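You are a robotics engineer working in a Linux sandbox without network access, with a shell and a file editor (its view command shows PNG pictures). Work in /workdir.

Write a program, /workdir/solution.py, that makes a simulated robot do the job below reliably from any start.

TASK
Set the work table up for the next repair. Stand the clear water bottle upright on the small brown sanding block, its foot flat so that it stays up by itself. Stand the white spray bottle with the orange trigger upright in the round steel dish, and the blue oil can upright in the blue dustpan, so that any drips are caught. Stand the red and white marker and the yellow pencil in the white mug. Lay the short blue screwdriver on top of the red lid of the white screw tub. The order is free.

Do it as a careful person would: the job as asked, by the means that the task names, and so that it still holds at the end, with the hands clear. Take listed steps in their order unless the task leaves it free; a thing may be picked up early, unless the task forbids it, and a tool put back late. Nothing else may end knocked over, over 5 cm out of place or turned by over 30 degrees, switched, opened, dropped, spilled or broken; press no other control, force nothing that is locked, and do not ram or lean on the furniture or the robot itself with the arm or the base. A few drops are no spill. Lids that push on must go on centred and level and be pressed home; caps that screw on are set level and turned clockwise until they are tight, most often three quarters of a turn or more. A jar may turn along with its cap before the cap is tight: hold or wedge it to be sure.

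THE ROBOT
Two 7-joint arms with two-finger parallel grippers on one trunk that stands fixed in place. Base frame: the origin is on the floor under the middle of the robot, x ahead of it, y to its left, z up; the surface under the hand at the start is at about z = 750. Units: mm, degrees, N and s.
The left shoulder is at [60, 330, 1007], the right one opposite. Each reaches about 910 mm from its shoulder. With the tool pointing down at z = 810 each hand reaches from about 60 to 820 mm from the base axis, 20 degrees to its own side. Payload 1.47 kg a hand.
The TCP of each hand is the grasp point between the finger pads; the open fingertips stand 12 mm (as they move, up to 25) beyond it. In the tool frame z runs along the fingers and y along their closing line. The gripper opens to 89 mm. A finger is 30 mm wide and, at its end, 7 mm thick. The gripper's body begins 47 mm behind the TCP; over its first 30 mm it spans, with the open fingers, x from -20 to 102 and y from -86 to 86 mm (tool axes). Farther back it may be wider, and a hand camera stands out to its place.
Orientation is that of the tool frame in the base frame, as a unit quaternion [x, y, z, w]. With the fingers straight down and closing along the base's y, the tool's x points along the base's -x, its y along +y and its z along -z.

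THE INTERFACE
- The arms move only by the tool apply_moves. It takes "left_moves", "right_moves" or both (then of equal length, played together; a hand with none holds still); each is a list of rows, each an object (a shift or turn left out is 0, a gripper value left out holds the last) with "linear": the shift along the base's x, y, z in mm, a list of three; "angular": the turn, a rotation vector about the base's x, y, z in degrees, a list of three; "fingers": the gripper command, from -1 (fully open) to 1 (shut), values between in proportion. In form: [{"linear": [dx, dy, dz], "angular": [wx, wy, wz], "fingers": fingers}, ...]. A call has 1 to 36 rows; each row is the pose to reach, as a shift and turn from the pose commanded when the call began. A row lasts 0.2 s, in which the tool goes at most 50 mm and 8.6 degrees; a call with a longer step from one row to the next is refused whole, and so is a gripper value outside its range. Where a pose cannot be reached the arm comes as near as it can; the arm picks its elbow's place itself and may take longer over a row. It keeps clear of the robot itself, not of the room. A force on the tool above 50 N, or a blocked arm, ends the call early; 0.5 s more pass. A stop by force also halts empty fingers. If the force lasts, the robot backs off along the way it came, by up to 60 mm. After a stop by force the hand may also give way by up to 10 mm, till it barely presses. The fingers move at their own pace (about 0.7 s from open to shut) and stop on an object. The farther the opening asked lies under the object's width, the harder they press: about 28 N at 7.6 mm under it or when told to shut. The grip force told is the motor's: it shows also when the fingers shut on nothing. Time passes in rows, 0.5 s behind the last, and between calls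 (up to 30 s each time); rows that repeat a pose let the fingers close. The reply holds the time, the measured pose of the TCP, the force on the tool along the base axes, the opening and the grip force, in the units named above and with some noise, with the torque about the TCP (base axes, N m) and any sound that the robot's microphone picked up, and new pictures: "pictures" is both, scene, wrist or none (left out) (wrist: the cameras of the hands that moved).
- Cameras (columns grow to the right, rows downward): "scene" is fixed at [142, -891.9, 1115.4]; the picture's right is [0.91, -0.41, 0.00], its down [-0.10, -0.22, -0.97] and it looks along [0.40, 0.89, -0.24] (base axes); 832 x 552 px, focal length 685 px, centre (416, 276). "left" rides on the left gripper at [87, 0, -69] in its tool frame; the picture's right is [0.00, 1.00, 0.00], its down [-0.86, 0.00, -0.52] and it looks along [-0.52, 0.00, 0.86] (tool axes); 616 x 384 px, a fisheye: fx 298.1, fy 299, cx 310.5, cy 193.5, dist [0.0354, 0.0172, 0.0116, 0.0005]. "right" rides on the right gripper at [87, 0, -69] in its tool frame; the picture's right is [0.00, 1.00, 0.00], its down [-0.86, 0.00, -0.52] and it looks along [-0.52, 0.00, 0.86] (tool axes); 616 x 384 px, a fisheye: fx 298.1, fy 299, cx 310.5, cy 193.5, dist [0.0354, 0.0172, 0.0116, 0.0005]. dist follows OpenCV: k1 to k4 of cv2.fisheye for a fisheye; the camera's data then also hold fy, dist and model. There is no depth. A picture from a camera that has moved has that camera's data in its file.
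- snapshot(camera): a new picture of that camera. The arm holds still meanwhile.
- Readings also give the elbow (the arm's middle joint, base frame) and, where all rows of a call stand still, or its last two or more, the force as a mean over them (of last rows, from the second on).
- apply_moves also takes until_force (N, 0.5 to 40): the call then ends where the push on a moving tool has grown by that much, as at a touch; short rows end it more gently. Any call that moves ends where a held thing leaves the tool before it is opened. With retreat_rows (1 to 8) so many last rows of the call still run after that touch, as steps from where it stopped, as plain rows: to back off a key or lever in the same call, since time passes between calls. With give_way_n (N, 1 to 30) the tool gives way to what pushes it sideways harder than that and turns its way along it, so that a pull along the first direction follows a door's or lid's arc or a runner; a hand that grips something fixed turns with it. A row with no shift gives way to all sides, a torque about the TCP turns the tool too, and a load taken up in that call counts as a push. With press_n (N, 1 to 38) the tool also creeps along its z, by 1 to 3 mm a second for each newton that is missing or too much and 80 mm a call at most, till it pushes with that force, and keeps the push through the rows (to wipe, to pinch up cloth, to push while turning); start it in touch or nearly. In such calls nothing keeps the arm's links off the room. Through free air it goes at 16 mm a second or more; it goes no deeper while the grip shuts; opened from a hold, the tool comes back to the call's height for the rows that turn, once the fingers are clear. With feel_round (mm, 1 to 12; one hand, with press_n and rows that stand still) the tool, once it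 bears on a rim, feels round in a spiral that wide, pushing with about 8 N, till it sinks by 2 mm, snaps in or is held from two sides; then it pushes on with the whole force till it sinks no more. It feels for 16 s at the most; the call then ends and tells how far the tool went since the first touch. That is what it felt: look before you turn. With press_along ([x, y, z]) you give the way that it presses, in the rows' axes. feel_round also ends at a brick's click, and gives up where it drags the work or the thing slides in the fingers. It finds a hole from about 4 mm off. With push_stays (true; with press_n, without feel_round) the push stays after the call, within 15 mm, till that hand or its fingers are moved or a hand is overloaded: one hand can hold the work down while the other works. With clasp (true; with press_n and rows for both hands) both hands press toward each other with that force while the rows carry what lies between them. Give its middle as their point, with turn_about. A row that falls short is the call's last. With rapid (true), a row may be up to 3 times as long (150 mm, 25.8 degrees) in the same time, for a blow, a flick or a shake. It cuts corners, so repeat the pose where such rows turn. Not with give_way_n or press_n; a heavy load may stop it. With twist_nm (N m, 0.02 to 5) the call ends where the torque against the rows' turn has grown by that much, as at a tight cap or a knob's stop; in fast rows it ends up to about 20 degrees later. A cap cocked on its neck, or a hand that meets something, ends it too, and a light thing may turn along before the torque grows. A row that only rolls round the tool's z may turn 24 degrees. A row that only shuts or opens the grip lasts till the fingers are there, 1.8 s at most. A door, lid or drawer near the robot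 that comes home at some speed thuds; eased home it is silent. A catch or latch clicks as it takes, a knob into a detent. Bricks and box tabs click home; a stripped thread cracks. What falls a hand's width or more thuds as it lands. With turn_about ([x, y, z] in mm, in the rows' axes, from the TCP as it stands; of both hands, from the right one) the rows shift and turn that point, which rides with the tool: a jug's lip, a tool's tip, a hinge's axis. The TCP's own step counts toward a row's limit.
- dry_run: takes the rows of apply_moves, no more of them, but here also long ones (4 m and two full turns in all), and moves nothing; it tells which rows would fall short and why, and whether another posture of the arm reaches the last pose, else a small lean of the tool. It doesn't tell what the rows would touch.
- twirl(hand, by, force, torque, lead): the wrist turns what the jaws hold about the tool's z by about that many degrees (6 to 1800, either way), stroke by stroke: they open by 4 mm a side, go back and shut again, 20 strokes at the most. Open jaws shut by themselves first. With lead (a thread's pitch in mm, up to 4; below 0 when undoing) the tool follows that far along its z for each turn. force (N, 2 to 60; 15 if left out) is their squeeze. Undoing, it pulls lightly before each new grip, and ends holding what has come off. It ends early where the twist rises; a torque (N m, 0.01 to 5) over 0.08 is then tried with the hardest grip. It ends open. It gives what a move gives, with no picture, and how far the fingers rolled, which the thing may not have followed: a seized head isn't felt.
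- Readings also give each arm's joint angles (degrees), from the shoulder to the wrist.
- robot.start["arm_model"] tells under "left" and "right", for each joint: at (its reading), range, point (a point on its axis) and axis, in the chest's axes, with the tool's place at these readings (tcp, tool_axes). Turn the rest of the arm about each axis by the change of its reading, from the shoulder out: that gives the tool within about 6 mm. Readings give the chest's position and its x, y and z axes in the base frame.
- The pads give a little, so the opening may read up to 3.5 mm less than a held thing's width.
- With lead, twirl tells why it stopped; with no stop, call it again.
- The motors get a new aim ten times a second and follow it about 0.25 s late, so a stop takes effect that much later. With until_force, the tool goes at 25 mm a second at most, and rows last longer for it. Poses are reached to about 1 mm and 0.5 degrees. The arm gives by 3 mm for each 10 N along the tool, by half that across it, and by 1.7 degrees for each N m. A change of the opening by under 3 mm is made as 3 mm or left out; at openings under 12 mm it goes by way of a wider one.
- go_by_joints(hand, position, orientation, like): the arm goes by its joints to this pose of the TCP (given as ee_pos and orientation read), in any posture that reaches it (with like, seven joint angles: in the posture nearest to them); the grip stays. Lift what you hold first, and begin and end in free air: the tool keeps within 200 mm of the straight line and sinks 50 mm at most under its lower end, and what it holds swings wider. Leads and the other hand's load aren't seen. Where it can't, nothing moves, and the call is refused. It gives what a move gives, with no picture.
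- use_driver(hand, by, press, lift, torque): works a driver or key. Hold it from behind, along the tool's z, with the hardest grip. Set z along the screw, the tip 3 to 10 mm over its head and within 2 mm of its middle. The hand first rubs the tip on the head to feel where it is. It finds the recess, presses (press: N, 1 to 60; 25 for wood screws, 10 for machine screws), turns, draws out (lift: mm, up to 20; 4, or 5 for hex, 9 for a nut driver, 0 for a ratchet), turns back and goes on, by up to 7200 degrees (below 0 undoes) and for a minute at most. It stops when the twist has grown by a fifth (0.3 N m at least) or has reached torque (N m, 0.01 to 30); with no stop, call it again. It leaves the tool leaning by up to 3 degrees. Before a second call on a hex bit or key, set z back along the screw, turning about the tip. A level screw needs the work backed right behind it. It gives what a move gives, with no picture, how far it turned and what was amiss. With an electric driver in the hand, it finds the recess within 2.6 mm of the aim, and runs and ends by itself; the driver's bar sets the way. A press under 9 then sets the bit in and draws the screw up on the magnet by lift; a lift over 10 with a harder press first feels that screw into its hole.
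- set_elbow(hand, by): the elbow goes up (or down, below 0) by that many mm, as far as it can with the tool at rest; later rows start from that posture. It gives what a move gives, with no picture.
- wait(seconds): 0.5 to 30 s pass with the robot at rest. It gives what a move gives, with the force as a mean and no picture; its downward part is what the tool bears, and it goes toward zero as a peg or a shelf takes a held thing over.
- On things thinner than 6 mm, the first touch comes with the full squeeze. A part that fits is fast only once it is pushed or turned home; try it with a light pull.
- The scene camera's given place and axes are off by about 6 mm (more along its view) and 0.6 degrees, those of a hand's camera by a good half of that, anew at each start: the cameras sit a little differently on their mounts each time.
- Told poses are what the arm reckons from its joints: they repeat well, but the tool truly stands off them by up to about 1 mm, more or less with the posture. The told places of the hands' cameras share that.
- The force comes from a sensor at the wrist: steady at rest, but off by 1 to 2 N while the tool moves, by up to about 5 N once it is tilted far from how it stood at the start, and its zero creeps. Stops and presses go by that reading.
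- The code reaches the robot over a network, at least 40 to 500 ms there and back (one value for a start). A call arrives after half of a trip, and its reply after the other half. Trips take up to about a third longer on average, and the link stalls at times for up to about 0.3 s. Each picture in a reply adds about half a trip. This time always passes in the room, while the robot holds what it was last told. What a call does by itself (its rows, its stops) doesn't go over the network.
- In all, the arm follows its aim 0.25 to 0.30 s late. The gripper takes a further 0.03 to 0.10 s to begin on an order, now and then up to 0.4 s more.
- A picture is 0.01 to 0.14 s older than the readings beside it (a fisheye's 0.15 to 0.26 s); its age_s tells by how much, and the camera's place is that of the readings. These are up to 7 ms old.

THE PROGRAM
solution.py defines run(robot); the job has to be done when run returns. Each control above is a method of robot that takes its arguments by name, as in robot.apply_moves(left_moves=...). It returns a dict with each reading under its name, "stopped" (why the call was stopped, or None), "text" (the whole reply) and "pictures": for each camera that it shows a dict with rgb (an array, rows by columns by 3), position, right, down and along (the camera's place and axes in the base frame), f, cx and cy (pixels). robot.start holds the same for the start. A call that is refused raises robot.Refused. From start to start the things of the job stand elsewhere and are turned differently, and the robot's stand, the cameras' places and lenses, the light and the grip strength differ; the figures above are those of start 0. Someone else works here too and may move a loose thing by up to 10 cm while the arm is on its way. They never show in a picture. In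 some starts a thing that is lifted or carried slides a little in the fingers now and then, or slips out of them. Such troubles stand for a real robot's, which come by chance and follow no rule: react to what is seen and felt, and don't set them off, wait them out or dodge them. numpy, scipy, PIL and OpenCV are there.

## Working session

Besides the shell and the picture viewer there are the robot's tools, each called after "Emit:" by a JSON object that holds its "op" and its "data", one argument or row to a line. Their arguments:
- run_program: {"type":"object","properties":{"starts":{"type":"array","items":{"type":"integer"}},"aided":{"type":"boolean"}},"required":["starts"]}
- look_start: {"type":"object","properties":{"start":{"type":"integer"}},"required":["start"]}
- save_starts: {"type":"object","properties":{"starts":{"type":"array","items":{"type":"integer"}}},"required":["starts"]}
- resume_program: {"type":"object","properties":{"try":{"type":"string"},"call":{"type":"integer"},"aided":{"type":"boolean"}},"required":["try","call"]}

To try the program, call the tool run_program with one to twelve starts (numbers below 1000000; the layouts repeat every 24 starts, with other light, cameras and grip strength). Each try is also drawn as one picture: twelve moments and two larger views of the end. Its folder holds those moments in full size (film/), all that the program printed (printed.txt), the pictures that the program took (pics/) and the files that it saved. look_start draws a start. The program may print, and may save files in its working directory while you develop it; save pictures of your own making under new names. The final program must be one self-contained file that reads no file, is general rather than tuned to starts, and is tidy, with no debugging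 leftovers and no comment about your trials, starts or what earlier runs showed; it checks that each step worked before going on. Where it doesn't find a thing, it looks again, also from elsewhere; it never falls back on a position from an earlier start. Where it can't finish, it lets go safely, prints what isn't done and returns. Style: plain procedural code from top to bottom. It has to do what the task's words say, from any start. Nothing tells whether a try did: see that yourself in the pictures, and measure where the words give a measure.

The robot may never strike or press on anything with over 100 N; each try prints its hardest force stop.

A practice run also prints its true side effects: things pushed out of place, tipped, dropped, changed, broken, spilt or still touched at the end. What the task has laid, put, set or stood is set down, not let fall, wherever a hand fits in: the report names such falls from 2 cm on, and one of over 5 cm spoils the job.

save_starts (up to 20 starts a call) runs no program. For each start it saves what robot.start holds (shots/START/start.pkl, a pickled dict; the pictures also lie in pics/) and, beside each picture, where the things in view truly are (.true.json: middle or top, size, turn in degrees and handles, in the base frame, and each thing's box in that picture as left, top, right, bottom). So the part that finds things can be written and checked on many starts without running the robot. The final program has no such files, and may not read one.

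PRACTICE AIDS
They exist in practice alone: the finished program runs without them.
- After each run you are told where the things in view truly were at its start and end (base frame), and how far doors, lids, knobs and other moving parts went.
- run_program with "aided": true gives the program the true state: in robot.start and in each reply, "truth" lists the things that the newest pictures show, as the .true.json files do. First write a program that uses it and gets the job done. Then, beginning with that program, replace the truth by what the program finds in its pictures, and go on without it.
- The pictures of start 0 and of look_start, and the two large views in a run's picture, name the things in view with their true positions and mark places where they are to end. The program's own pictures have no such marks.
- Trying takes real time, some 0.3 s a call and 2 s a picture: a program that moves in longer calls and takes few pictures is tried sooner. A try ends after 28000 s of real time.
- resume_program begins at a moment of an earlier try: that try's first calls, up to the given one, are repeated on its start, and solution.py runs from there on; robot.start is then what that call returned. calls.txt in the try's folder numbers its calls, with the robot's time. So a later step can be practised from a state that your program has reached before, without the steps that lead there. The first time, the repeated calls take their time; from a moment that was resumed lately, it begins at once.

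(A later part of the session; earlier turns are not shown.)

```bash
cd /workdir; mkdir -p dev; cat > dev/mont.py <<'E'
import pickle,sys,cv2,numpy as np
def load(s): return pickle.load(open(f'/workdir/shots/{s}/start.pkl','rb'))
if __name__=='__main__':
    for b in range(0,24,4):
        rows=[]
        for s in range(b,b+4):
            st=load(s);p=st['pictures']
            sc=cv2.resize(p['scene']['rgb'],(579,384))
            r=np.hstack([sc,p['right']['rgb'],p['left']['rgb']]).copy()
            cv2.putText(r,str(s),(5,25),0,1,(255,0,0),2)
            rows.append(r)
        cv2.imwrite(f'/workdir/dev/m{b}.png',np.vstack(rows)[...,::-1])
E
python3 dev/mont.py
python3 - <<'E'
import json
for s in range(26):
    T={}
    for c in ('scene','left','right'):
        for t in json.load(open(f'/workdir/shots/{s}/pics/000_{c}.true.json'))['things']:
            T[(t['name'],tuple(t['centre']))]=t
    print('---',s)
    for k in sorted(T):
        t=T[k]
        if t['name'] in('screw','base plate'):continue
        print('  ',t['name'],t['centre'],t.get('size'),t.get('yaw'),t.get('tilt'),t.get('foot_top_z'),t.get('handles',''))
E
```

```text
--- 0
   degreaser spray [456.0, 404.0, 885.0] [111.0, 58.0, 270.0] 130.0 0 [750.0, 1020.0] 
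   degreaser spray trigger [479.0, 376.0, 975.0] None None None None [[484.0, 371.0, 970.0]]
   desk fan [697.0, 369.0, 841.0] [178.0, 191.0, 199.0] 5.0 91 [749.0, 932.0] [[710.0, 348.0, 841.0]]
   dustpan [660.0, -212.0, 782.0] [343.0, 245.0, 64.0] -90.0 0 [750.0, 814.0] [[660.0, -94.0, 799.0]]
   lid [400.0, -410.0, 960.0] [32.0, 32.0, 13.0] -90.0 0 [953.0, 966.0] 
   lid [760.0, -10.0, 816.0] [114.0, 114.0, 10.0] -90.0 0 [811.0, 821.0] 
   marker pen [482.0, -269.0, 759.0] [135.0, 20.0, 18.0] 73.0 0 [750.0, 768.0] 
   mug [618.0, 0.0, 797.0] [116.0, 78.0, 95.0] 0.0 0 [750.0, 845.0] [[672.0, 0.0, 805.0]]
   oil can [630.0, 130.0, 843.0] [186.0, 78.0, 186.0] 0.0 0 [750.0, 936.0] [[721.0, 130.0, 810.0]]
   pencil [426.0, -97.0, 754.0] [172.0, 8.0, 8.0] 136.0 0 [750.0, 758.0] 
   sanding block [360.0, -270.0, 765.0] [110.0, 62.0, 30.0] -90.0 0 [750.0, 780.0] 
   steel parts dish [367.0, 225.0, 771.0] [150.0, 146.0, 42.0] -4.0 0 [750.0, 792.0] 
   stubby screwdriver [464.0, 75.0, 765.0] [94.0, 30.0, 30.0] -43.0 0 [750.0, 780.0] 
   water bottle [400.0, -410.0, 856.0] [64.0, 64.0, 213.0] -90.0 0 [750.0, 963.0] 
--- 1
   degreaser spray [541.0, 599.0, 885.0] [111.0, 58.0, 270.0] -176.0 0 [750.0, 1020.0] 
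   degreaser spray trigger [577.0, 602.0, 975.0] None None None None [[584.0, 602.0, 970.0]]
   desk fan [747.0, 419.0, 841.0] [178.0, 191.0, 199.0] 5.0 91 [749.0, 932.0] [[760.0, 398.0, 841.0]]
   dustpan [697.0, -273.0, 782.0] [343.0, 245.0, 64.0] 12.0 0 [750.0, 814.0] [[581.0, -298.0, 799.0]]
   lid [450.0, -360.0, 960.0] [32.0, 32.0, 13.0] -90.0 0 [953.0, 966.0] 
   lid [810.0, 40.0, 816.0] [114.0, 114.0, 10.0] -90.0 0 [811.0, 821.0] 
   marker pen [411.0, -108.0, 759.0] [135.0, 20.0, 18.0] -158.0 0 [750.0, 768.0] 
   mug [668.0, 50.0, 797.0] [116.0, 78.0, 95.0] 0.0 0 [750.0, 845.0] [[722.0, 50.0, 805.0]]
   oil can [726.0, 215.0, 843.0] [186.0, 78.0, 186.0] 157.0 0 [750.0, 936.0] [[642.0, 251.0, 810.0]]
   pencil [507.0, 45.0, 754.0] [172.0, 8.0, 8.0] 136.0 0 [750.0, 758.0] 
   sanding block [410.0, -220.0, 765.0] [110.0, 62.0, 30.0] -90.0 0 [750.0, 780.0] 
   steel parts dish [510.0, 447.0, 771.0] [150.0, 146.0, 42.0] 155.0 0 [750.0, 792.0] 
   stubby screwdriver [489.0, 177.0, 765.0] [94.0, 30.0, 30.0] -165.0 0 [750.0, 780.0] 
   water bottle [450.0, -360.0, 856.0] [64.0, 64.0, 213.0] -90.0 0 [750.0, 963.0] 
--- 2
   degreaser spray [415.0, 520.0, 885.0] [111.0, 58.0, 270.0] -55.0 0 [750.0, 1020.0] 
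   degreaser spray trigger [394.0, 550.0, 975.0] None None None None [[390.0, 556.0, 970.0]]
   desk fan [747.0, 419.0, 841.0] [178.0, 191.0, 199.0] 5.0 91 [749.0, 932.0] [[760.0, 398.0, 841.0]]
   dustpan [674.0, -267.0, 782.0] [343.0, 245.0, 64.0] 79.0 0 [750.0, 814.0] [[652.0, -384.0, 799.0]]
   lid [450.0, -360.0, 960.0] [32.0, 32.0, 13.0] -90.0 0 [953.0, 966.0] 
   lid [810.0, 40.0, 816.0] [114.0, 114.0, 10.0] -90.0 0 [811.0, 821.0] 
   marker pen [430.0, -11.0, 759.0] [135.0, 20.0, 18.0] -7.0 0 [750.0, 768.0] 
   mug [668.0, 50.0, 797.0] [116.0, 78.0, 95.0] 0.0 0 [750.0, 845.0] [[722.0, 50.0, 805.0]]
   oil can [591.0, 196.0, 843.0] [186.0, 78.0, 186.0] -89.0 0 [750.0, 936.0] [[592.0, 105.0, 810.0]]
   pencil [439.0, 59.0, 754.0] [172.0, 8.0, 8.0] -21.0 0 [750.0, 758.0] 
   sanding block [410.0, -220.0, 765.0] [110.0, 62.0, 30.0] -90.0 0 [750.0, 780.0] 
   steel parts dish [433.0, 269.0, 771.0] [150.0, 146.0, 42.0] -14.0 0 [750.0, 792.0] 
   stubby screwdriver [467.0, 150.0, 765.0] [94.0, 30.0, 30.0] 0.0 0 [750.0, 780.0] 
   water bottle [450.0, -360.0, 856.0] [64.0, 64.0, 213.0] -90.0 0 [750.0, 963.0] 
--- 3
   degreaser spray [335.0, 579.0, 885.0] [111.0, 58.0, 270.0] 82.0 0 [750.0, 1020.0] 
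   degreaser spray trigger [329.0, 542.0, 975.0] None None None None [[328.0, 535.0, 970.0]]
   desk fan [697.0, 419.0, 841.0] [178.0, 191.0, 199.0] 5.0 91 [749.0, 932.0] [[710.0, 398.0, 841.0]]
   dustpan [660.0, -162.0, 782.0] [343.0, 245.0, 64.0] -90.0 0 [750.0, 814.0] [[660.0, -43.0, 799.0]]
   lid [400.0, -360.0, 960.0] [32.0, 32.0, 13.0] -90.0 0 [953.0, 966.0] 
   lid [760.0, 40.0, 816.0] [114.0, 114.0, 10.0] -90.0 0 [811.0, 821.0] 
   marker pen [451.0, -181.0, 759.0] [135.0, 20.0, 18.0] 69.0 0 [750.0, 768.0] 
   mug [618.0, 50.0, 797.0] [116.0, 78.0, 95.0] 0.0 0 [750.0, 845.0] [[672.0, 50.0, 805.0]]
   oil can [689.0, 185.0, 843.0] [186.0, 78.0, 186.0] 165.0 0 [750.0, 936.0] [[601.0, 208.0, 810.0]]
   pencil [359.0, 54.0, 754.0] [172.0, 8.0, 8.0] -152.0 9 [749.0, 758.0] 
   sanding block [360.0, -220.0, 765.0] [110.0, 62.0, 30.0] -90.0 0 [750.0, 780.0] 
   steel parts dish [400.0, 300.0, 771.0] [150.0, 146.0, 42.0] -90.0 0 [750.0, 792.0] 
   stubby screwdriver [375.0, 163.0, 765.0] [94.0, 30.0, 30.0] 45.0 0 [750.0, 780.0] 
   water bottle [400.0, -360.0, 856.0] [64.0, 64.0, 213.0] -90.0 0 [750.0, 963.0] 
--- 4
   degreaser spray [466.0, 622.0, 885.0] [111.0, 58.0, 270.0] -110.0 0 [750.0, 1020.0] 
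   desk fan [647.0, 469.0, 841.0] [178.0, 191.0, 199.0] 5.0 91 [749.0, 932.0] [[660.0, 448.0, 841.0]]
   dustpan [610.0, -112.0, 782.0] [343.0, 245.0, 64.0] -90.0 0 [750.0, 814.0] [[610.0, 7.0, 799.0]]
   lid [350.0, -310.0, 960.0] [32.0, 32.0, 13.0] -90.0 0 [953.0, 966.0] 
   lid [710.0, 90.0, 816.0] [114.0, 114.0, 10.0] -90.0 0 [811.0, 821.0] 
   marker pen [298.0, 60.0, 759.0] [135.0, 20.0, 18.0] 170.0 0 [750.0, 768.0] 
   mug [568.0, 100.0, 797.0] [116.0, 78.0, 95.0] 0.0 0 [750.0, 845.0] [[622.0, 100.0, 805.0]]
   oil can [628.0, 273.0, 843.0] [186.0, 78.0, 186.0] 4.0 0 [750.0, 936.0] [[719.0, 280.0, 810.0]]
   pencil [455.0, 202.0, 754.0] [172.0, 8.0, 8.0] -90.0 0 [750.0, 758.0] 
   sanding block [310.0, -170.0, 765.0] [110.0, 62.0, 30.0] -90.0 0 [750.0, 780.0] 
   steel parts dish [336.0, 311.0, 771.0] [150.0, 146.0, 42.0] 10.0 0 [750.0, 792.0] 
   stubby screwdriver [365.0, 184.0, 765.0] [94.0, 30.0, 30.0] -170.0 0 [750.0, 780.0] 
   water bottle [350.0, -310.0, 856.0] [64.0, 64.0, 213.0] -90.0 0 [750.0, 963.0] 
--- 5
   degreaser spray [394.0, 443.0, 885.0] [111.0, 58.0, 270.0] -111.0 0 [750.0, 1020.0] 
   desk fan [697.0, 369.0, 841.0] [178.0, 191.0, 199.0] 5.0 91 [749.0, 932.0] [[710.0, 348.0, 841.0]]
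   dustpan [674.0, -344.0, 782.0] [343.0, 245.0, 64.0] 101.0 0 [750.0, 814.0] [[697.0, -460.0, 799.0]]
   lid [400.0, -410.0, 960.0] [32.0, 32.0, 13.0] -90.0 0 [953.0, 966.0] 
   lid [760.0, -10.0, 816.0] [114.0, 114.0, 10.0] -90.0 0 [811.0, 821.0] 
   marker pen [487.0, -185.0, 759.0] [135.0, 20.0, 18.0] -88.0 0 [750.0, 768.0] 
   mug [596.0, -64.0, 797.0] [116.0, 78.0, 95.0] -114.0 0 [750.0, 845.0] [[574.0, -113.0, 805.0]]
   oil can [637.0, 184.0, 843.0] [186.0, 78.0, 186.0] -7.0 0 [750.0, 936.0] [[727.0, 173.0, 810.0]]
   pencil [438.0, 57.0, 754.0] [172.0, 8.0, 8.0] 78.0 0 [750.0, 758.0] 
   sanding block [360.0, -270.0, 765.0] [110.0, 62.0, 30.0] -90.0 0 [750.0, 780.0] 
   steel parts dish [400.0, 267.0, 771.0] [150.0, 146.0, 42.0] -179.0 0 [750.0, 792.0] 
   stubby screwdriver [377.0, 76.0, 765.0] [94.0, 30.0, 30.0] 96.0 0 [750.0, 780.0] 
   water bottle [400.0, -410.0, 856.0] [64.0, 64.0, 213.0] -90.0 0 [750.0, 963.0] 
--- 6
   degreaser spray [532.0, 385.0, 885.0] [111.0, 58.0, 270.0] -22.0 0 [750.0, 1020.0] 
   degreaser spray trigger [498.0, 398.0, 975.0] None None None None [[491.0, 401.0, 970.0]]
   dustpan [687.0, -300.0, 782.0] [343.0, 245.0, 64.0] -5.0 0 [750.0, 814.0] [[569.0, -290.0, 799.0]]
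   lid [450.0, -410.0, 960.0] [32.0, 32.0, 13.0] -90.0 0 [953.0, 966.0] 
   lid [810.0, -10.0, 816.0] [114.0, 114.0, 10.0] -90.0 0 [811.0, 821.0] 
   marker pen [512.0, -80.0, 759.0] [135.0, 20.0, 18.0] 83.0 0 [750.0, 768.0] 
   mug [642.0, -64.0, 797.0] [116.0, 78.0, 95.0] -45.0 0 [750.0, 845.0] [[680.0, -101.0, 805.0]]
   oil can [671.0, 155.0, 843.0] [186.0, 78.0, 186.0] 30.0 0 [750.0, 936.0] [[750.0, 201.0, 810.0]]
   pencil [450.0, 35.0, 754.0] [172.0, 8.0, 8.0] 175.0 0 [750.0, 758.0] 
   sanding block [410.0, -270.0, 765.0] [110.0, 62.0, 30.0] -90.0 0 [750.0, 780.0] 
   steel parts dish [455.0, 198.0, 771.0] [150.0, 146.0, 42.0] -174.0 0 [750.0, 792.0] 
   stubby screwdriver [404.0, -31.0, 765.0] [94.0, 30.0, 30.0] -148.0 0 [750.0, 780.0] 
   water bottle [450.0, -410.0, 856.0] [64.0, 64.0, 213.0] -90.0 0 [750.0, 963.0] 
--- 7
   degreaser spray [502.0, 453.0, 885.0] [111.0, 58.0, 270.0] 13.0 0 [750.0, 1020.0] 
   degreaser spray trigger [466.0, 445.0, 975.0] None None None None [[459.0, 443.0, 970.0]]
   desk fan [697.0, 419.0, 841.0] [178.0, 191.0, 199.0] 5.0 91 [749.0, 932.0] [[710.0, 398.0, 841.0]]
   dustpan [660.0, -162.0, 782.0] [343.0, 245.0, 64.0] -90.0 0 [750.0, 814.0] [[660.0, -44.0, 799.0]]
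   lid [400.0, -360.0, 960.0] [32.0, 32.0, 13.0] -90.0 0 [953.0, 966.0] 
   lid [760.0, 40.0, 816.0] [114.0, 114.0, 10.0] -90.0 0 [811.0, 821.0] 
   marker pen [476.0, -135.0, 759.0] [135.0, 20.0, 18.0] 65.0 0 [750.0, 768.0] 
   mug [618.0, 50.0, 797.0] [116.0, 78.0, 95.0] 0.0 0 [750.0, 845.0] [[672.0, 50.0, 805.0]]
   oil can [644.0, 195.0, 843.0] [186.0, 78.0, 186.0] 159.0 0 [750.0, 936.0] [[559.0, 227.0, 810.0]]
   pencil [376.0, 65.0, 754.0] [172.0, 8.0, 8.0] -158.0 0 [750.0, 758.0] 
   sanding block [360.0, -220.0, 765.0] [110.0, 62.0, 30.0] -90.0 0 [750.0, 780.0] 
   steel parts dish [405.0, 258.0, 771.0] [150.0, 146.0, 42.0] 176.0 0 [750.0, 792.0] 
   stubby screwdriver [417.0, 150.0, 765.0] [94.0, 30.0, 30.0] 0.0 0 [750.0, 780.0] 
   water bottle [400.0, -360.0, 856.0] [64.0, 64.0, 213.0] -90.0 0 [750.0, 963.0] 
--- 8
   degreaser spray [426.0, 558.0, 885.0] [111.0, 58.0, 270.0] 129.0 0 [750.0, 1020.0] 
   degreaser spray trigger [449.0, 529.0, 975.0] None None None None [[453.0, 524.0, 970.0]]
   dustpan [660.0, -162.0, 782.0] [343.0, 245.0, 64.0] -90.0 0 [750.0, 814.0] [[660.0, -44.0, 799.0]]
   lid [400.0, -360.0, 960.0] [32.0, 32.0, 13.0] -90.0 0 [953.0, 966.0] 
   lid [760.0, 40.0, 816.0] [114.0, 114.0, 10.0] -90.0 0 [811.0, 821.0] 
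   marker pen [443.0, -132.0, 759.0] [135.0, 20.0, 18.0] -8.0 0 [750.0, 768.0] 
   mug [643.0, 95.0, 797.0] [116.0, 78.0, 95.0] 88.0 0 [750.0, 845.0] [[645.0, 148.0, 805.0]]
   oil can [650.0, 213.0, 843.0] [186.0, 78.0, 186.0] -3.0 0 [750.0, 936.0] [[741.0, 208.0, 810.0]]
   pencil [366.0, 11.0, 754.0] [172.0, 8.0, 8.0] 169.0 9 [749.0, 758.0] 
   sanding block [360.0, -220.0, 765.0] [110.0, 62.0, 30.0] -90.0 0 [750.0, 780.0] 
   steel parts dish [420.0, 286.0, 771.0] [150.0, 146.0, 42.0] 177.0 0 [750.0, 792.0] 
   stubby screwdriver [340.0, 98.0, 765.0] [94.0, 30.0, 30.0] -174.0 0 [750.0, 780.0] 
   water bottle [400.0, -360.0, 856.0] [64.0, 64.0, 213.0] -90.0 0 [750.0, 963.0] 
--- 9
   degreaser spray [522.0, 521.0, 885.0] [111.0, 58.0, 270.0] 114.0 0 [750.0, 1020.0] 
   degreaser spray trigger [537.0, 487.0, 975.0] None None None None [[540.0, 481.0, 970.0]]
   desk fan [747.0, 419.0, 841.0] [178.0, 191.0, 199.0] 5.0 91 [749.0, 932.0] [[760.0, 398.0, 841.0]]
   dustpan [710.0, -162.0, 782.0] [343.0, 245.0, 64.0] -90.0 0 [750.0, 814.0] [[710.0, -44.0, 799.0]]
   lid [450.0, -360.0, 960.0] [32.0, 32.0, 13.0] -90.0 0 [953.0, 966.0] 
   lid [810.0, 40.0, 816.0] [114.0, 114.0, 10.0] -90.0 0 [811.0, 821.0] 
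   marker pen [400.0, -46.0, 759.0] [135.0, 20.0, 18.0] 25.0 0 [750.0, 768.0] 
   mug [668.0, 50.0, 797.0] [116.0, 78.0, 95.0] 0.0 0 [750.0, 845.0] [[722.0, 50.0, 805.0]]
   oil can [710.0, 194.0, 843.0] [186.0, 78.0, 186.0] -173.0 0 [750.0, 936.0] [[620.0, 183.0, 810.0]]
   pencil [552.0, 101.0, 754.0] [172.0, 8.0, 8.0] -77.0 0 [750.0, 758.0] 
   sanding block [410.0, -220.0, 765.0] [110.0, 62.0, 30.0] -90.0 0 [750.0, 780.0] 
   steel parts dish [425.0, 321.0, 771.0] [150.0, 146.0, 42.0] -61.0 0 [750.0, 792.0] 
   stubby screwdriver [384.0, 111.0, 765.0] [94.0, 30.0, 30.0] -54.0 0 [750.0, 780.0] 
   water bottle [450.0, -360.0, 856.0] [64.0, 64.0, 213.0] -90.0 0 [750.0, 963.0] 
--- 10
   degreaser spray [411.0, 444.0, 885.0] [111.0, 58.0, 270.0] 121.0 0 [750.0, 1020.0] 
   degreaser spray trigger [430.0, 412.0, 975.0] None None None None [[434.0, 407.0, 970.0]]
   dustpan [665.0, -276.0, 782.0] [343.0, 245.0, 64.0] 92.0 0 [750.0, 814.0] [[670.0, -394.0, 799.0]]
   lid [450.0, -410.0, 960.0] [32.0, 32.0, 13.0] -90.0 0 [953.0, 966.0] 
   lid [810.0, -10.0, 816.0] [114.0, 114.0, 10.0] -90.0 0 [811.0, 821.0] 
   marker pen [479.0, -201.0, 759.0] [135.0, 20.0, 18.0] -77.0 0 [750.0, 768.0] 
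   mug [668.0, 0.0, 797.0] [116.0, 78.0, 95.0] 0.0 0 [750.0, 845.0] [[722.0, 0.0, 805.0]]
   oil can [638.0, 129.0, 843.0] [186.0, 78.0, 186.0] 160.0 0 [750.0, 936.0] [[553.0, 161.0, 810.0]]
   pencil [448.0, -26.0, 754.0] [172.0, 8.0, 8.0] -102.0 0 [750.0, 758.0] 
   sanding block [410.0, -270.0, 765.0] [110.0, 62.0, 30.0] -90.0 0 [750.0, 780.0] 
   steel parts dish [423.0, 239.0, 771.0] [150.0, 146.0, 42.0] 107.0 0 [750.0, 792.0] 
   stubby screwdriver [372.0, 73.0, 765.0] [94.0, 30.0, 30.0] 105.0 0 [750.0, 780.0] 
   water bottle [450.0, -410.0, 856.0] [64.0, 64.0, 213.0] -90.0 0 [750.0, 963.0] 
--- 11
   degreaser spray [461.0, 549.0, 885.0] [111.0, 58.0, 270.0] 136.0 0 [750.0, 1020.0] 
   degreaser spray trigger [487.0, 524.0, 975.0] None None None None [[492.0, 519.0, 970.0]]
   desk fan [697.0, 469.0, 841.0] [178.0, 191.0, 199.0] 5.0 91 [749.0, 932.0] [[710.0, 448.0, 841.0]]
   dustpan [639.0, -210.0, 782.0] [343.0, 245.0, 64.0] -171.0 0 [750.0, 814.0] [[756.0, -192.0, 799.0]]
   lid [400.0, -310.0, 960.0] [32.0, 32.0, 13.0] -90.0 0 [953.0, 966.0] 
   lid [760.0, 90.0, 816.0] [114.0, 114.0, 10.0] -90.0 0 [811.0, 821.0] 
   marker pen [403.0, 30.0, 759.0] [135.0, 20.0, 18.0] 6.0 0 [750.0, 768.0] 
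   mug [618.0, 100.0, 797.0] [116.0, 78.0, 95.0] 0.0 0 [750.0, 845.0] [[672.0, 100.0, 805.0]]
   oil can [662.0, 228.0, 843.0] [186.0, 78.0, 186.0] 9.0 0 [750.0, 936.0] [[752.0, 242.0, 810.0]]
   pencil [502.0, 62.0, 754.0] [172.0, 8.0, 8.0] -94.0 0 [750.0, 758.0] 
   sanding block [360.0, -170.0, 765.0] [110.0, 62.0, 30.0] -90.0 0 [750.0, 780.0] 
   steel parts dish [452.0, 329.0, 771.0] [150.0, 146.0, 42.0] 161.0 0 [750.0, 792.0] 
   stubby screwdriver [386.0, 138.0, 765.0] [94.0, 30.0, 30.0] 168.0 0 [750.0, 780.0] 
   water bottle [400.0, -310.0, 856.0] [64.0, 64.0, 213.0] -90.0 0 [750.0, 963.0] 
--- 12
   degreaser spray [516.0, 468.0, 885.0] [111.0, 58.0, 270.0] -82.0 0 [750.0, 1020.0] 
   degreaser spray trigger [511.0, 505.0, 975.0] None None None None [[510.0, 512.0, 970.0]]
   dustpan [634.0, -313.0, 782.0] [343.0, 245.0, 64.0] -7.0 0 [750.0, 814.0] [[516.0, -298.0, 799.0]]
   lid [400.0, -410.0, 960.0] [32.0, 32.0, 13.0] -90.0 0 [953.0, 966.0] 
   lid [760.0, -10.0, 816.0] [114.0, 114.0, 10.0] -90.0 0 [811.0, 821.0] 
   marker pen [640.0, -116.0, 759.0] [135.0, 20.0, 18.0] -15.0 0 [750.0, 768.0] 
   mug [595.0, -4.0, 797.0] [116.0, 78.0, 95.0] -27.0 0 [750.0, 845.0] [[643.0, -28.0, 805.0]]
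   oil can [687.0, 161.0, 843.0] [186.0, 78.0, 186.0] -163.0 0 [750.0, 936.0] [[600.0, 135.0, 810.0]]
   pencil [374.0, -16.0, 754.0] [172.0, 8.0, 8.0] 0.0 0 [750.0, 758.0] 
   sanding block [360.0, -270.0, 765.0] [110.0, 62.0, 30.0] -90.0 0 [750.0, 780.0] 
   steel parts dish [424.0, 278.0, 771.0] [150.0, 146.0, 42.0] 159.0 0 [750.0, 792.0] 
   stubby screwdriver [328.0, 92.0, 765.0] [94.0, 30.0, 30.0] 56.0 0 [750.0, 780.0] 
   water bottle [400.0, -410.0, 856.0] [64.0, 64.0, 213.0] -90.0 0 [750.0, 963.0] 
--- 13
   degreaser spray [403.0, 488.0, 885.0] [111.0, 58.0, 270.0] 57.0 0 [750.0, 1020.0] 
   degreaser spray trigger [383.0, 457.0, 975.0] None None None None [[379.0, 451.0, 970.0]]
   desk fan [647.0, 369.0, 841.0] [178.0, 191.0, 199.0] 5.0 91 [749.0, 932.0] [[660.0, 348.0, 841.0]]
   dustpan [618.0, -344.0, 782.0] [343.0, 245.0, 64.0] 7.0 0 [750.0, 814.0] [[500.0, -359.0, 799.0]]
   lid [350.0, -410.0, 960.0] [32.0, 32.0, 13.0] -90.0 0 [953.0, 966.0] 
   lid [710.0, -10.0, 816.0] [114.0, 114.0, 10.0] -90.0 0 [811.0, 821.0] 
   marker pen [484.0, -99.0, 759.0] [135.0, 20.0, 18.0] 29.0 0 [750.0, 768.0] 
   mug [515.0, 19.0, 797.0] [116.0, 78.0, 95.0] 19.0 0 [750.0, 845.0] [[565.0, 37.0, 805.0]]
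   oil can [580.0, 130.0, 843.0] [186.0, 78.0, 186.0] 0.0 0 [750.0, 936.0] [[671.0, 130.0, 810.0]]
   pencil [319.0, -167.0, 754.0] [172.0, 8.0, 8.0] -166.0 9 [749.0, 758.0] 
   sanding block [310.0, -270.0, 765.0] [110.0, 62.0, 30.0] -90.0 0 [750.0, 780.0] 
   steel parts dish [334.0, 233.0, 771.0] [150.0, 146.0, 42.0] -50.0 0 [750.0, 792.0] 
   stubby screwdriver [273.0, -12.0, 765.0] [94.0, 30.0, 30.0] -103.0 0 [750.0, 780.0] 
   water bottle [350.0, -410.0, 856.0] [64.0, 64.0, 213.0] -90.0 0 [750.0, 963.0] 
--- 14
   degreaser spray [546.0, 610.0, 885.0] [111.0, 58.0, 270.0] -149.0 0 [750.0, 1020.0] 
   desk fan [697.0, 419.0, 841.0] [178.0, 191.0, 199.0] 5.0 91 [749.0, 932.0] [[710.0, 398.0, 841.0]]
   dustpan [651.0, -218.0, 782.0] [343.0, 245.0, 64.0] 91.0 0 [750.0, 814.0] [[653.0, -337.0, 799.0]]
   lid [400.0, -360.0, 960.0] [32.0, 32.0, 13.0] -90.0 0 [953.0, 966.0] 
   lid [760.0, 40.0, 816.0] [114.0, 114.0, 10.0] -90.0 0 [811.0, 821.0] 
   marker pen [414.0, 1.0, 759.0] [135.0, 20.0, 18.0] -100.0 0 [750.0, 768.0] 
   mug [536.0, 63.0, 797.0] [116.0, 78.0, 95.0] -179.0 0 [750.0, 845.0] [[483.0, 62.0, 805.0]]
   oil can [630.0, 180.0, 843.0] [186.0, 78.0, 186.0] 0.0 0 [750.0, 936.0] [[721.0, 180.0, 810.0]]
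   pencil [391.0, -101.0, 754.0] [172.0, 8.0, 8.0] -177.0 0 [750.0, 758.0] 
   sanding block [360.0, -220.0, 765.0] [110.0, 62.0, 30.0] -90.0 0 [750.0, 780.0] 
   steel parts dish [407.0, 267.0, 771.0] [150.0, 146.0, 42.0] 70.0 0 [750.0, 792.0] 
   stubby screwdriver [344.0, 129.0, 765.0] [94.0, 30.0, 30.0] 8.0 0 [750.0, 780.0] 
   water bottle [400.0, -360.0, 856.0] [64.0, 64.0, 213.0] -90.0 0 [750.0, 963.0] 
--- 15
   degreaser spray [529.0, 471.0, 885.0] [111.0, 58.0, 270.0] 135.0 0 [750.0, 1020.0] 
   degreaser spray trigger [555.0, 445.0, 975.0] None None None None [[560.0, 440.0, 970.0]]
   dustpan [710.0, -162.0, 782.0] [343.0, 245.0, 64.0] -90.0 0 [750.0, 814.0] [[710.0, -44.0, 799.0]]
   lid [450.0, -360.0, 960.0] [32.0, 32.0, 13.0] -90.0 0 [953.0, 966.0] 
   lid [810.0, 40.0, 816.0] [114.0, 114.0, 10.0] -90.0 0 [811.0, 821.0] 
   marker pen [427.0, -83.0, 759.0] [135.0, 20.0, 18.0] 71.0 0 [750.0, 768.0] 
   mug [668.0, 50.0, 797.0] [116.0, 78.0, 95.0] 0.0 0 [750.0, 845.0] [[722.0, 50.0, 805.0]]
   oil can [668.0, 163.0, 843.0] [186.0, 78.0, 186.0] 177.0 0 [750.0, 936.0] [[577.0, 167.0, 810.0]]
   pencil [436.0, 33.0, 754.0] [172.0, 8.0, 8.0] 0.0 0 [750.0, 758.0] 
   sanding block [410.0, -220.0, 765.0] [110.0, 62.0, 30.0] -90.0 0 [750.0, 780.0] 
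   steel parts dish [454.0, 211.0, 771.0] [150.0, 146.0, 42.0] -23.0 0 [750.0, 792.0] 
   stubby screwdriver [511.0, 75.0, 765.0] [94.0, 30.0, 30.0] -176.0 0 [750.0, 780.0] 
   water bottle [450.0, -360.0, 856.0] [64.0, 64.0, 213.0] -90.0 0 [750.0, 963.0] 
--- 16
   degreaser spray [389.0, 574.0, 885.0] [111.0, 58.0, 270.0] -56.0 0 [750.0, 1020.0] 
   dustpan [660.0, -212.0, 782.0] [343.0, 245.0, 64.0] -90.0 0 [750.0, 814.0] [[660.0, -93.0, 799.0]]
   lid [400.0, -410.0, 960.0] [32.0, 32.0, 13.0] -90.0 0 [953.0, 966.0] 
   lid [760.0, -10.0, 816.0] [114.0, 114.0, 10.0] -90.0 0 [811.0, 821.0] 
   marker pen [372.0, -117.0, 759.0] [135.0, 20.0, 18.0] -71.0 0 [750.0, 768.0] 
   mug [618.0, 0.0, 797.0] [116.0, 78.0, 95.0] 0.0 0 [750.0, 845.0] [[672.0, 0.0, 805.0]]
   oil can [682.0, 163.0, 843.0] [186.0, 78.0, 186.0] 1.0 0 [750.0, 936.0] [[773.0, 164.0, 810.0]]
   pencil [464.0, 17.0, 754.0] [172.0, 8.0, 8.0] -22.0 0 [750.0, 758.0] 
   sanding block [360.0, -270.0, 765.0] [110.0, 62.0, 30.0] -90.0 0 [750.0, 780.0] 
   steel parts dish [419.0, 278.0, 771.0] [150.0, 146.0, 42.0] 176.0 0 [750.0, 792.0] 
   stubby screwdriver [479.0, 98.0, 765.0] [94.0, 30.0, 30.0] -1.0 0 [750.0, 780.0] 
   water bottle [400.0, -410.0, 856.0] [64.0, 64.0, 213.0] -90.0 0 [750.0, 963.0] 
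--- 17
   degreaser spray [373.0, 446.0, 885.0] [111.0, 58.0, 270.0] -32.0 0 [750.0, 1020.0] 
   degreaser spray trigger [342.0, 466.0, 975.0] None None None None [[336.0, 469.0, 970.0]]
   desk fan [647.0, 369.0, 841.0] [178.0, 191.0, 199.0] 5.0 91 [749.0, 932.0] [[660.0, 348.0, 841.0]]
   dustpan [610.0, -212.0, 782.0] [343.0, 245.0, 64.0] -90.0 0 [750.0, 814.0] [[610.0, -94.0, 799.0]]
   lid [350.0, -410.0, 960.0] [32.0, 32.0, 13.0] -90.0 0 [953.0, 966.0] 
   lid [710.0, -10.0, 816.0] [114.0, 114.0, 10.0] -90.0 0 [811.0, 821.0] 
   marker pen [264.0, -96.0, 759.0] [135.0, 20.0, 18.0] 87.0 0 [750.0, 768.0] 
   mug [568.0, 0.0, 797.0] [116.0, 78.0, 95.0] 0.0 0 [750.0, 845.0] [[622.0, 0.0, 805.0]]
   oil can [611.0, 146.0, 843.0] [186.0, 78.0, 186.0] -5.0 0 [750.0, 936.0] [[702.0, 138.0, 810.0]]
   pencil [322.0, -19.0, 754.0] [172.0, 8.0, 8.0] -103.0 0 [750.0, 758.0] 
   sanding block [310.0, -270.0, 765.0] [110.0, 62.0, 30.0] -90.0 0 [750.0, 780.0] 
   steel parts dish [399.0, 267.0, 771.0] [150.0, 146.0, 42.0] 87.0 0 [750.0, 792.0] 
   stubby screwdriver [407.0, 100.0, 765.0] [94.0, 30.0, 30.0] 147.0 0 [750.0, 780.0] 
   water bottle [350.0, -410.0, 856.0] [64.0, 64.0, 213.0] -90.0 0 [750.0, 963.0] 
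--- 18
   degreaser spray [415.0, 386.0, 885.0] [111.0, 58.0, 270.0] -13.0 0 [750.0, 1020.0] 
   degreaser spray trigger [379.0, 394.0, 975.0] None None None None [[372.0, 396.0, 970.0]]
   dustpan [710.0, -212.0, 782.0] [343.0, 245.0, 64.0] -90.0 0 [750.0, 814.0] [[710.0, -93.0, 799.0]]
   lid [450.0, -410.0, 960.0] [32.0, 32.0, 13.0] -90.0 0 [953.0, 966.0] 
   lid [810.0, -10.0, 816.0] [114.0, 114.0, 10.0] -90.0 0 [811.0, 821.0] 
   marker pen [544.0, -186.0, 759.0] [135.0, 20.0, 18.0] 97.0 0 [750.0, 768.0] 
   mug [668.0, 0.0, 797.0] [116.0, 78.0, 95.0] 0.0 0 [750.0, 845.0] [[722.0, 0.0, 805.0]]
   oil can [667.0, 163.0, 843.0] [186.0, 78.0, 186.0] 10.0 0 [750.0, 936.0] [[757.0, 179.0, 810.0]]
   pencil [405.0, -28.0, 754.0] [172.0, 8.0, 8.0] -30.0 0 [750.0, 758.0] 
   sanding block [410.0, -270.0, 765.0] [110.0, 62.0, 30.0] -90.0 0 [750.0, 780.0] 
   steel parts dish [437.0, 242.0, 771.0] [150.0, 146.0, 42.0] -94.0 0 [750.0, 792.0] 
   stubby screwdriver [448.0, 87.0, 765.0] [94.0, 30.0, 30.0] 9.0 0 [750.0, 780.0] 
   water bottle [450.0, -410.0, 856.0] [64.0, 64.0, 213.0] -90.0 0 [750.0, 963.0] 
--- 19
   degreaser spray [360.0, 537.0, 885.0] [111.0, 58.0, 270.0] -117.0 0 [750.0, 1020.0] 
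   dustpan [670.0, -355.0, 782.0] [343.0, 245.0, 64.0] 118.0 0 [750.0, 814.0] [[727.0, -459.0, 799.0]]
   lid [400.0, -410.0, 960.0] [32.0, 32.0, 13.0] -90.0 0 [953.0, 966.0] 
   lid [760.0, -10.0, 816.0] [114.0, 114.0, 10.0] -90.0 0 [811.0, 821.0] 
   marker pen [440.0, -100.0, 759.0] [135.0, 20.0, 18.0] 0.0 0 [750.0, 768.0] 
   mug [618.0, 0.0, 797.0] [116.0, 78.0, 95.0] 0.0 0 [750.0, 845.0] [[672.0, 0.0, 805.0]]
   oil can [646.0, 149.0, 843.0] [186.0, 78.0, 186.0] 6.0 0 [750.0, 936.0] [[737.0, 159.0, 810.0]]
   pencil [404.0, -7.0, 754.0] [172.0, 8.0, 8.0] 25.0 0 [750.0, 758.0] 
   sanding block [360.0, -270.0, 765.0] [110.0, 62.0, 30.0] -90.0 0 [750.0, 780.0] 
   steel parts dish [434.0, 246.0, 771.0] [150.0, 146.0, 42.0] -77.0 0 [750.0, 792.0] 
   stubby screwdriver [441.0, 84.0, 765.0] [94.0, 30.0, 30.0] -27.0 0 [750.0, 780.0] 
   water bottle [400.0, -410.0, 856.0] [64.0, 64.0, 213.0] -90.0 0 [750.0, 963.0] 
--- 20
   degreaser spray [367.0, 489.0, 885.0] [111.0, 58.0, 270.0] 73.0 0 [750.0, 1020.0] 
   degreaser spray trigger [357.0, 453.0, 975.0] None None None None [[355.0, 447.0, 970.0]]
   dustpan [607.0, -270.0, 782.0] [343.0, 245.0, 64.0] 86.0 0 [750.0, 814.0] [[598.0, -388.0, 799.0]]
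   lid [400.0, -360.0, 960.0] [32.0, 32.0, 13.0] -90.0 0 [953.0, 966.0] 
   lid [760.0, 40.0, 816.0] [114.0, 114.0, 10.0] -90.0 0 [811.0, 821.0] 
   marker pen [315.0, -2.0, 759.0] [135.0, 20.0, 18.0] 81.0 0 [750.0, 768.0] 
   mug [618.0, 50.0, 797.0] [116.0, 78.0, 95.0] 0.0 0 [750.0, 845.0] [[672.0, 50.0, 805.0]]
   oil can [621.0, 191.0, 843.0] [186.0, 78.0, 186.0] 6.0 0 [750.0, 936.0] [[712.0, 200.0, 810.0]]
   pencil [412.0, 162.0, 754.0] [172.0, 8.0, 8.0] -23.0 0 [750.0, 758.0] 
   sanding block [360.0, -220.0, 765.0] [110.0, 62.0, 30.0] -90.0 0 [750.0, 780.0] 
   steel parts dish [371.0, 311.0, 771.0] [150.0, 146.0, 42.0] 85.0 0 [750.0, 792.0] 
   stubby screwdriver [407.0, 91.0, 765.0] [94.0, 30.0, 30.0] 5.0 0 [750.0, 780.0] 
   water bottle [400.0, -360.0, 856.0] [64.0, 64.0, 213.0] -90.0 0 [750.0, 963.0] 
--- 21
   degreaser spray [458.0, 576.0, 885.0] [111.0, 58.0, 270.0] 0.0 0 [750.0, 1020.0] 
   degreaser spray trigger [421.0, 576.0, 975.0] None None None None [[414.0, 576.0, 970.0]]
   dustpan [696.0, -297.0, 782.0] [343.0, 245.0, 64.0] 114.0 0 [750.0, 814.0] [[744.0, -405.0, 799.0]]
   lid [450.0, -360.0, 960.0] [32.0, 32.0, 13.0] -90.0 0 [953.0, 966.0] 
   lid [810.0, 40.0, 816.0] [114.0, 114.0, 10.0] -90.0 0 [811.0, 821.0] 
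   marker pen [380.0, 39.0, 759.0] [135.0, 20.0, 18.0] -87.0 0 [750.0, 768.0] 
   mug [664.0, 86.0, 797.0] [116.0, 78.0, 95.0] -16.0 0 [750.0, 845.0] [[716.0, 72.0, 805.0]]
   oil can [691.0, 220.0, 843.0] [186.0, 78.0, 186.0] 179.0 0 [750.0, 936.0] [[600.0, 221.0, 810.0]]
   pencil [462.0, 187.0, 754.0] [172.0, 8.0, 8.0] 15.0 0 [750.0, 758.0] 
   sanding block [410.0, -220.0, 765.0] [110.0, 62.0, 30.0] -90.0 0 [750.0, 780.0] 
   steel parts dish [482.0, 408.0, 771.0] [150.0, 146.0, 42.0] 24.0 0 [750.0, 792.0] 
   stubby screwdriver [526.0, 78.0, 765.0] [94.0, 30.0, 30.0] 180.0 0 [750.0, 780.0] 
   water bottle [450.0, -360.0, 856.0] [64.0, 64.0, 213.0] -90.0 0 [750.0, 963.0] 
--- 22
   degreaser spray [497.0, 562.0, 885.0] [111.0, 58.0, 270.0] 107.0 0 [750.0, 1020.0] 
   degreaser spray trigger [508.0, 526.0, 975.0] None None None None [[510.0, 520.0, 970.0]]
   desk fan [697.0, 469.0, 841.0] [178.0, 191.0, 199.0] 5.0 91 [749.0, 932.0] [[710.0, 448.0, 841.0]]
   dustpan [672.0, -201.0, 782.0] [343.0, 245.0, 64.0] 176.0 0 [750.0, 814.0] [[790.0, -210.0, 799.0]]
   lid [400.0, -310.0, 960.0] [32.0, 32.0, 13.0] -90.0 0 [953.0, 966.0] 
   lid [760.0, 90.0, 816.0] [114.0, 114.0, 10.0] -90.0 0 [811.0, 821.0] 
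   marker pen [400.0, -16.0, 759.0] [135.0, 20.0, 18.0] -9.0 0 [750.0, 768.0] 
   mug [606.0, 61.0, 797.0] [116.0, 78.0, 95.0] -76.0 0 [750.0, 845.0] [[619.0, 9.0, 805.0]]
   oil can [680.0, 274.0, 843.0] [186.0, 78.0, 186.0] -163.0 0 [750.0, 936.0] [[593.0, 247.0, 810.0]]
   pencil [500.0, 137.0, 754.0] [172.0, 8.0, 8.0] 110.0 0 [750.0, 758.0] 
   sanding block [360.0, -170.0, 765.0] [110.0, 62.0, 30.0] -90.0 0 [750.0, 780.0] 
   steel parts dish [477.0, 330.0, 771.0] [150.0, 146.0, 42.0] -100.0 0 [750.0, 792.0] 
   stubby screwdriver [336.0, 190.0, 765.0] [94.0, 30.0, 30.0] 161.0 0 [750.0, 780.0] 
   water bottle [400.0, -310.0, 856.0] [64.0, 64.0, 213.0] -90.0 0 [750.0, 963.0] 
--- 23
   degreaser spray [404.0, 466.0, 885.0] [111.0, 58.0, 270.0] 11.0 0 [750.0, 1020.0] 
   degreaser spray trigger [368.0, 460.0, 975.0] None None None None [[361.0, 458.0, 970.0]]
   dustpan [660.0, -212.0, 782.0] [343.0, 245.0, 64.0] -90.0 0 [750.0, 814.0] [[660.0, -94.0, 799.0]]
   lid [400.0, -410.0, 960.0] [32.0, 32.0, 13.0] -90.0 0 [953.0, 966.0] 
   lid [760.0, -10.0, 816.0] [114.0, 114.0, 10.0] -90.0 0 [811.0, 821.0] 
   marker pen [454.0, -201.0, 759.0] [135.0, 20.0, 18.0] 57.0 0 [750.0, 768.0] 
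   mug [441.0, -56.0, 797.0] [116.0, 78.0, 95.0] 104.0 0 [750.0, 845.0] [[427.0, -4.0, 805.0]]
   oil can [654.0, 131.0, 843.0] [186.0, 78.0, 186.0] -178.0 0 [750.0, 936.0] [[563.0, 127.0, 810.0]]
   pencil [330.0, -82.0, 754.0] [172.0, 8.0, 8.0] -106.0 0 [750.0, 758.0] 
   sanding block [360.0, -270.0, 765.0] [110.0, 62.0, 30.0] -90.0 0 [750.0, 780.0] 
   steel parts dish [440.0, 244.0, 771.0] [150.0, 146.0, 42.0] 5.0 0 [750.0, 792.0] 
   stubby screwdriver [424.0, 119.0, 765.0] [94.0, 30.0, 30.0] 164.0 0 [750.0, 780.0] 
   water bottle [400.0, -410.0, 856.0] [64.0, 64.0, 213.0] -90.0 0 [750.0, 963.0] 
--- 24
   degreaser spray [456.0, 404.0, 885.0] [111.0, 58.0, 270.0] 130.0 0 [750.0, 1020.0] 
   degreaser spray trigger [479.0, 376.0, 975.0] None None None None [[484.0, 371.0, 970.0]]
   dustpan [660.0, -212.0, 782.0] [343.0, 245.0, 64.0] -90.0 0 [750.0, 814.0] [[660.0, -94.0, 799.0]]
   lid [400.0, -410.0, 960.0] [32.0, 32.0, 13.0] -90.0 0 [953.0, 966.0] 
   lid [760.0, -10.0, 816.0] [114.0, 114.0, 10.0] -90.0 0 [811.0, 821.0] 
   marker pen [482.0, -269.0, 759.0] [135.0, 20.0, 18.0] 73.0 0 [750.0, 768.0] 
   mug [618.0, 0.0, 797.0] [116.0, 78.0, 95.0] 0.0 0 [750.0, 845.0] [[672.0, 0.0, 805.0]]
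   oil can [630.0, 130.0, 843.0] [186.0, 78.0, 186.0] 0.0 0 [750.0, 936.0] [[721.0, 130.0, 810.0]]
   pencil [426.0, -97.0, 754.0] [172.0, 8.0, 8.0] 136.0 0 [750.0, 758.0] 
   sanding block [360.0, -270.0, 765.0] [110.0, 62.0, 30.0] -90.0 0 [750.0, 780.0] 
   steel parts dish [367.0, 225.0, 771.0] [150.0, 146.0, 42.0] -4.0 0 [750.0, 792.0] 
   stubby screwdriver [464.0, 75.0, 765.0] [94.0, 30.0, 30.0] -43.0 0 [750.0, 780.0] 
   water bottle [400.0, -410.0, 856.0] [64.0, 64.0, 213.0] -90.0 0 [750.0, 963.0] 
--- 25
   degreaser spray [541.0, 599.0, 885.0] [111.0, 58.0, 270.0] -176.0 0 [750.0, 1020.0] 
   dustpan [697.0, -273.0, 782.0] [343.0, 245.0, 64.0] 12.0 0 [750.0, 814.0] [[581.0, -298.0, 799.0]]
   lid [450.0, -360.0, 960.0] [32.0, 32.0, 13.0] -90.0 0 [953.0, 966.0] 
   lid [810.0, 40.0, 816.0] [114.0, 114.0, 10.0] -90.0 0 [811.0, 821.0] 
   marker pen [411.0, -108.0, 759.0] [135.0, 20.0, 18.0] -158.0 0 [750.0, 768.0] 
   mug [668.0, 50.0, 797.0] [116.0, 78.0, 95.0] 0.0 0 [750.0, 845.0] [[722.0, 50.0, 805.0]]
   oil can [726.0, 215.0, 843.0] [186.0, 78.0, 186.0] 157.0 0 [750.0, 936.0] [[642.0, 251.0, 810.0]]
   pencil [507.0, 45.0, 754.0] [172.0, 8.0, 8.0] 136.0 0 [750.0, 758.0] 
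   sanding block [410.0, -220.0, 765.0] [110.0, 62.0, 30.0] -90.0 0 [750.0, 780.0] 
   steel parts dish [510.0, 447.0, 771.0] [150.0, 146.0, 42.0] 155.0 0 [750.0, 792.0] 
   stubby screwdriver [489.0, 177.0, 765.0] [94.0, 30.0, 30.0] -165.0 0 [750.0, 780.0] 
   water bottle [450.0, -360.0, 856.0] [64.0, 64.0, 213.0] -90.0 0 [750.0, 963.0] 
```

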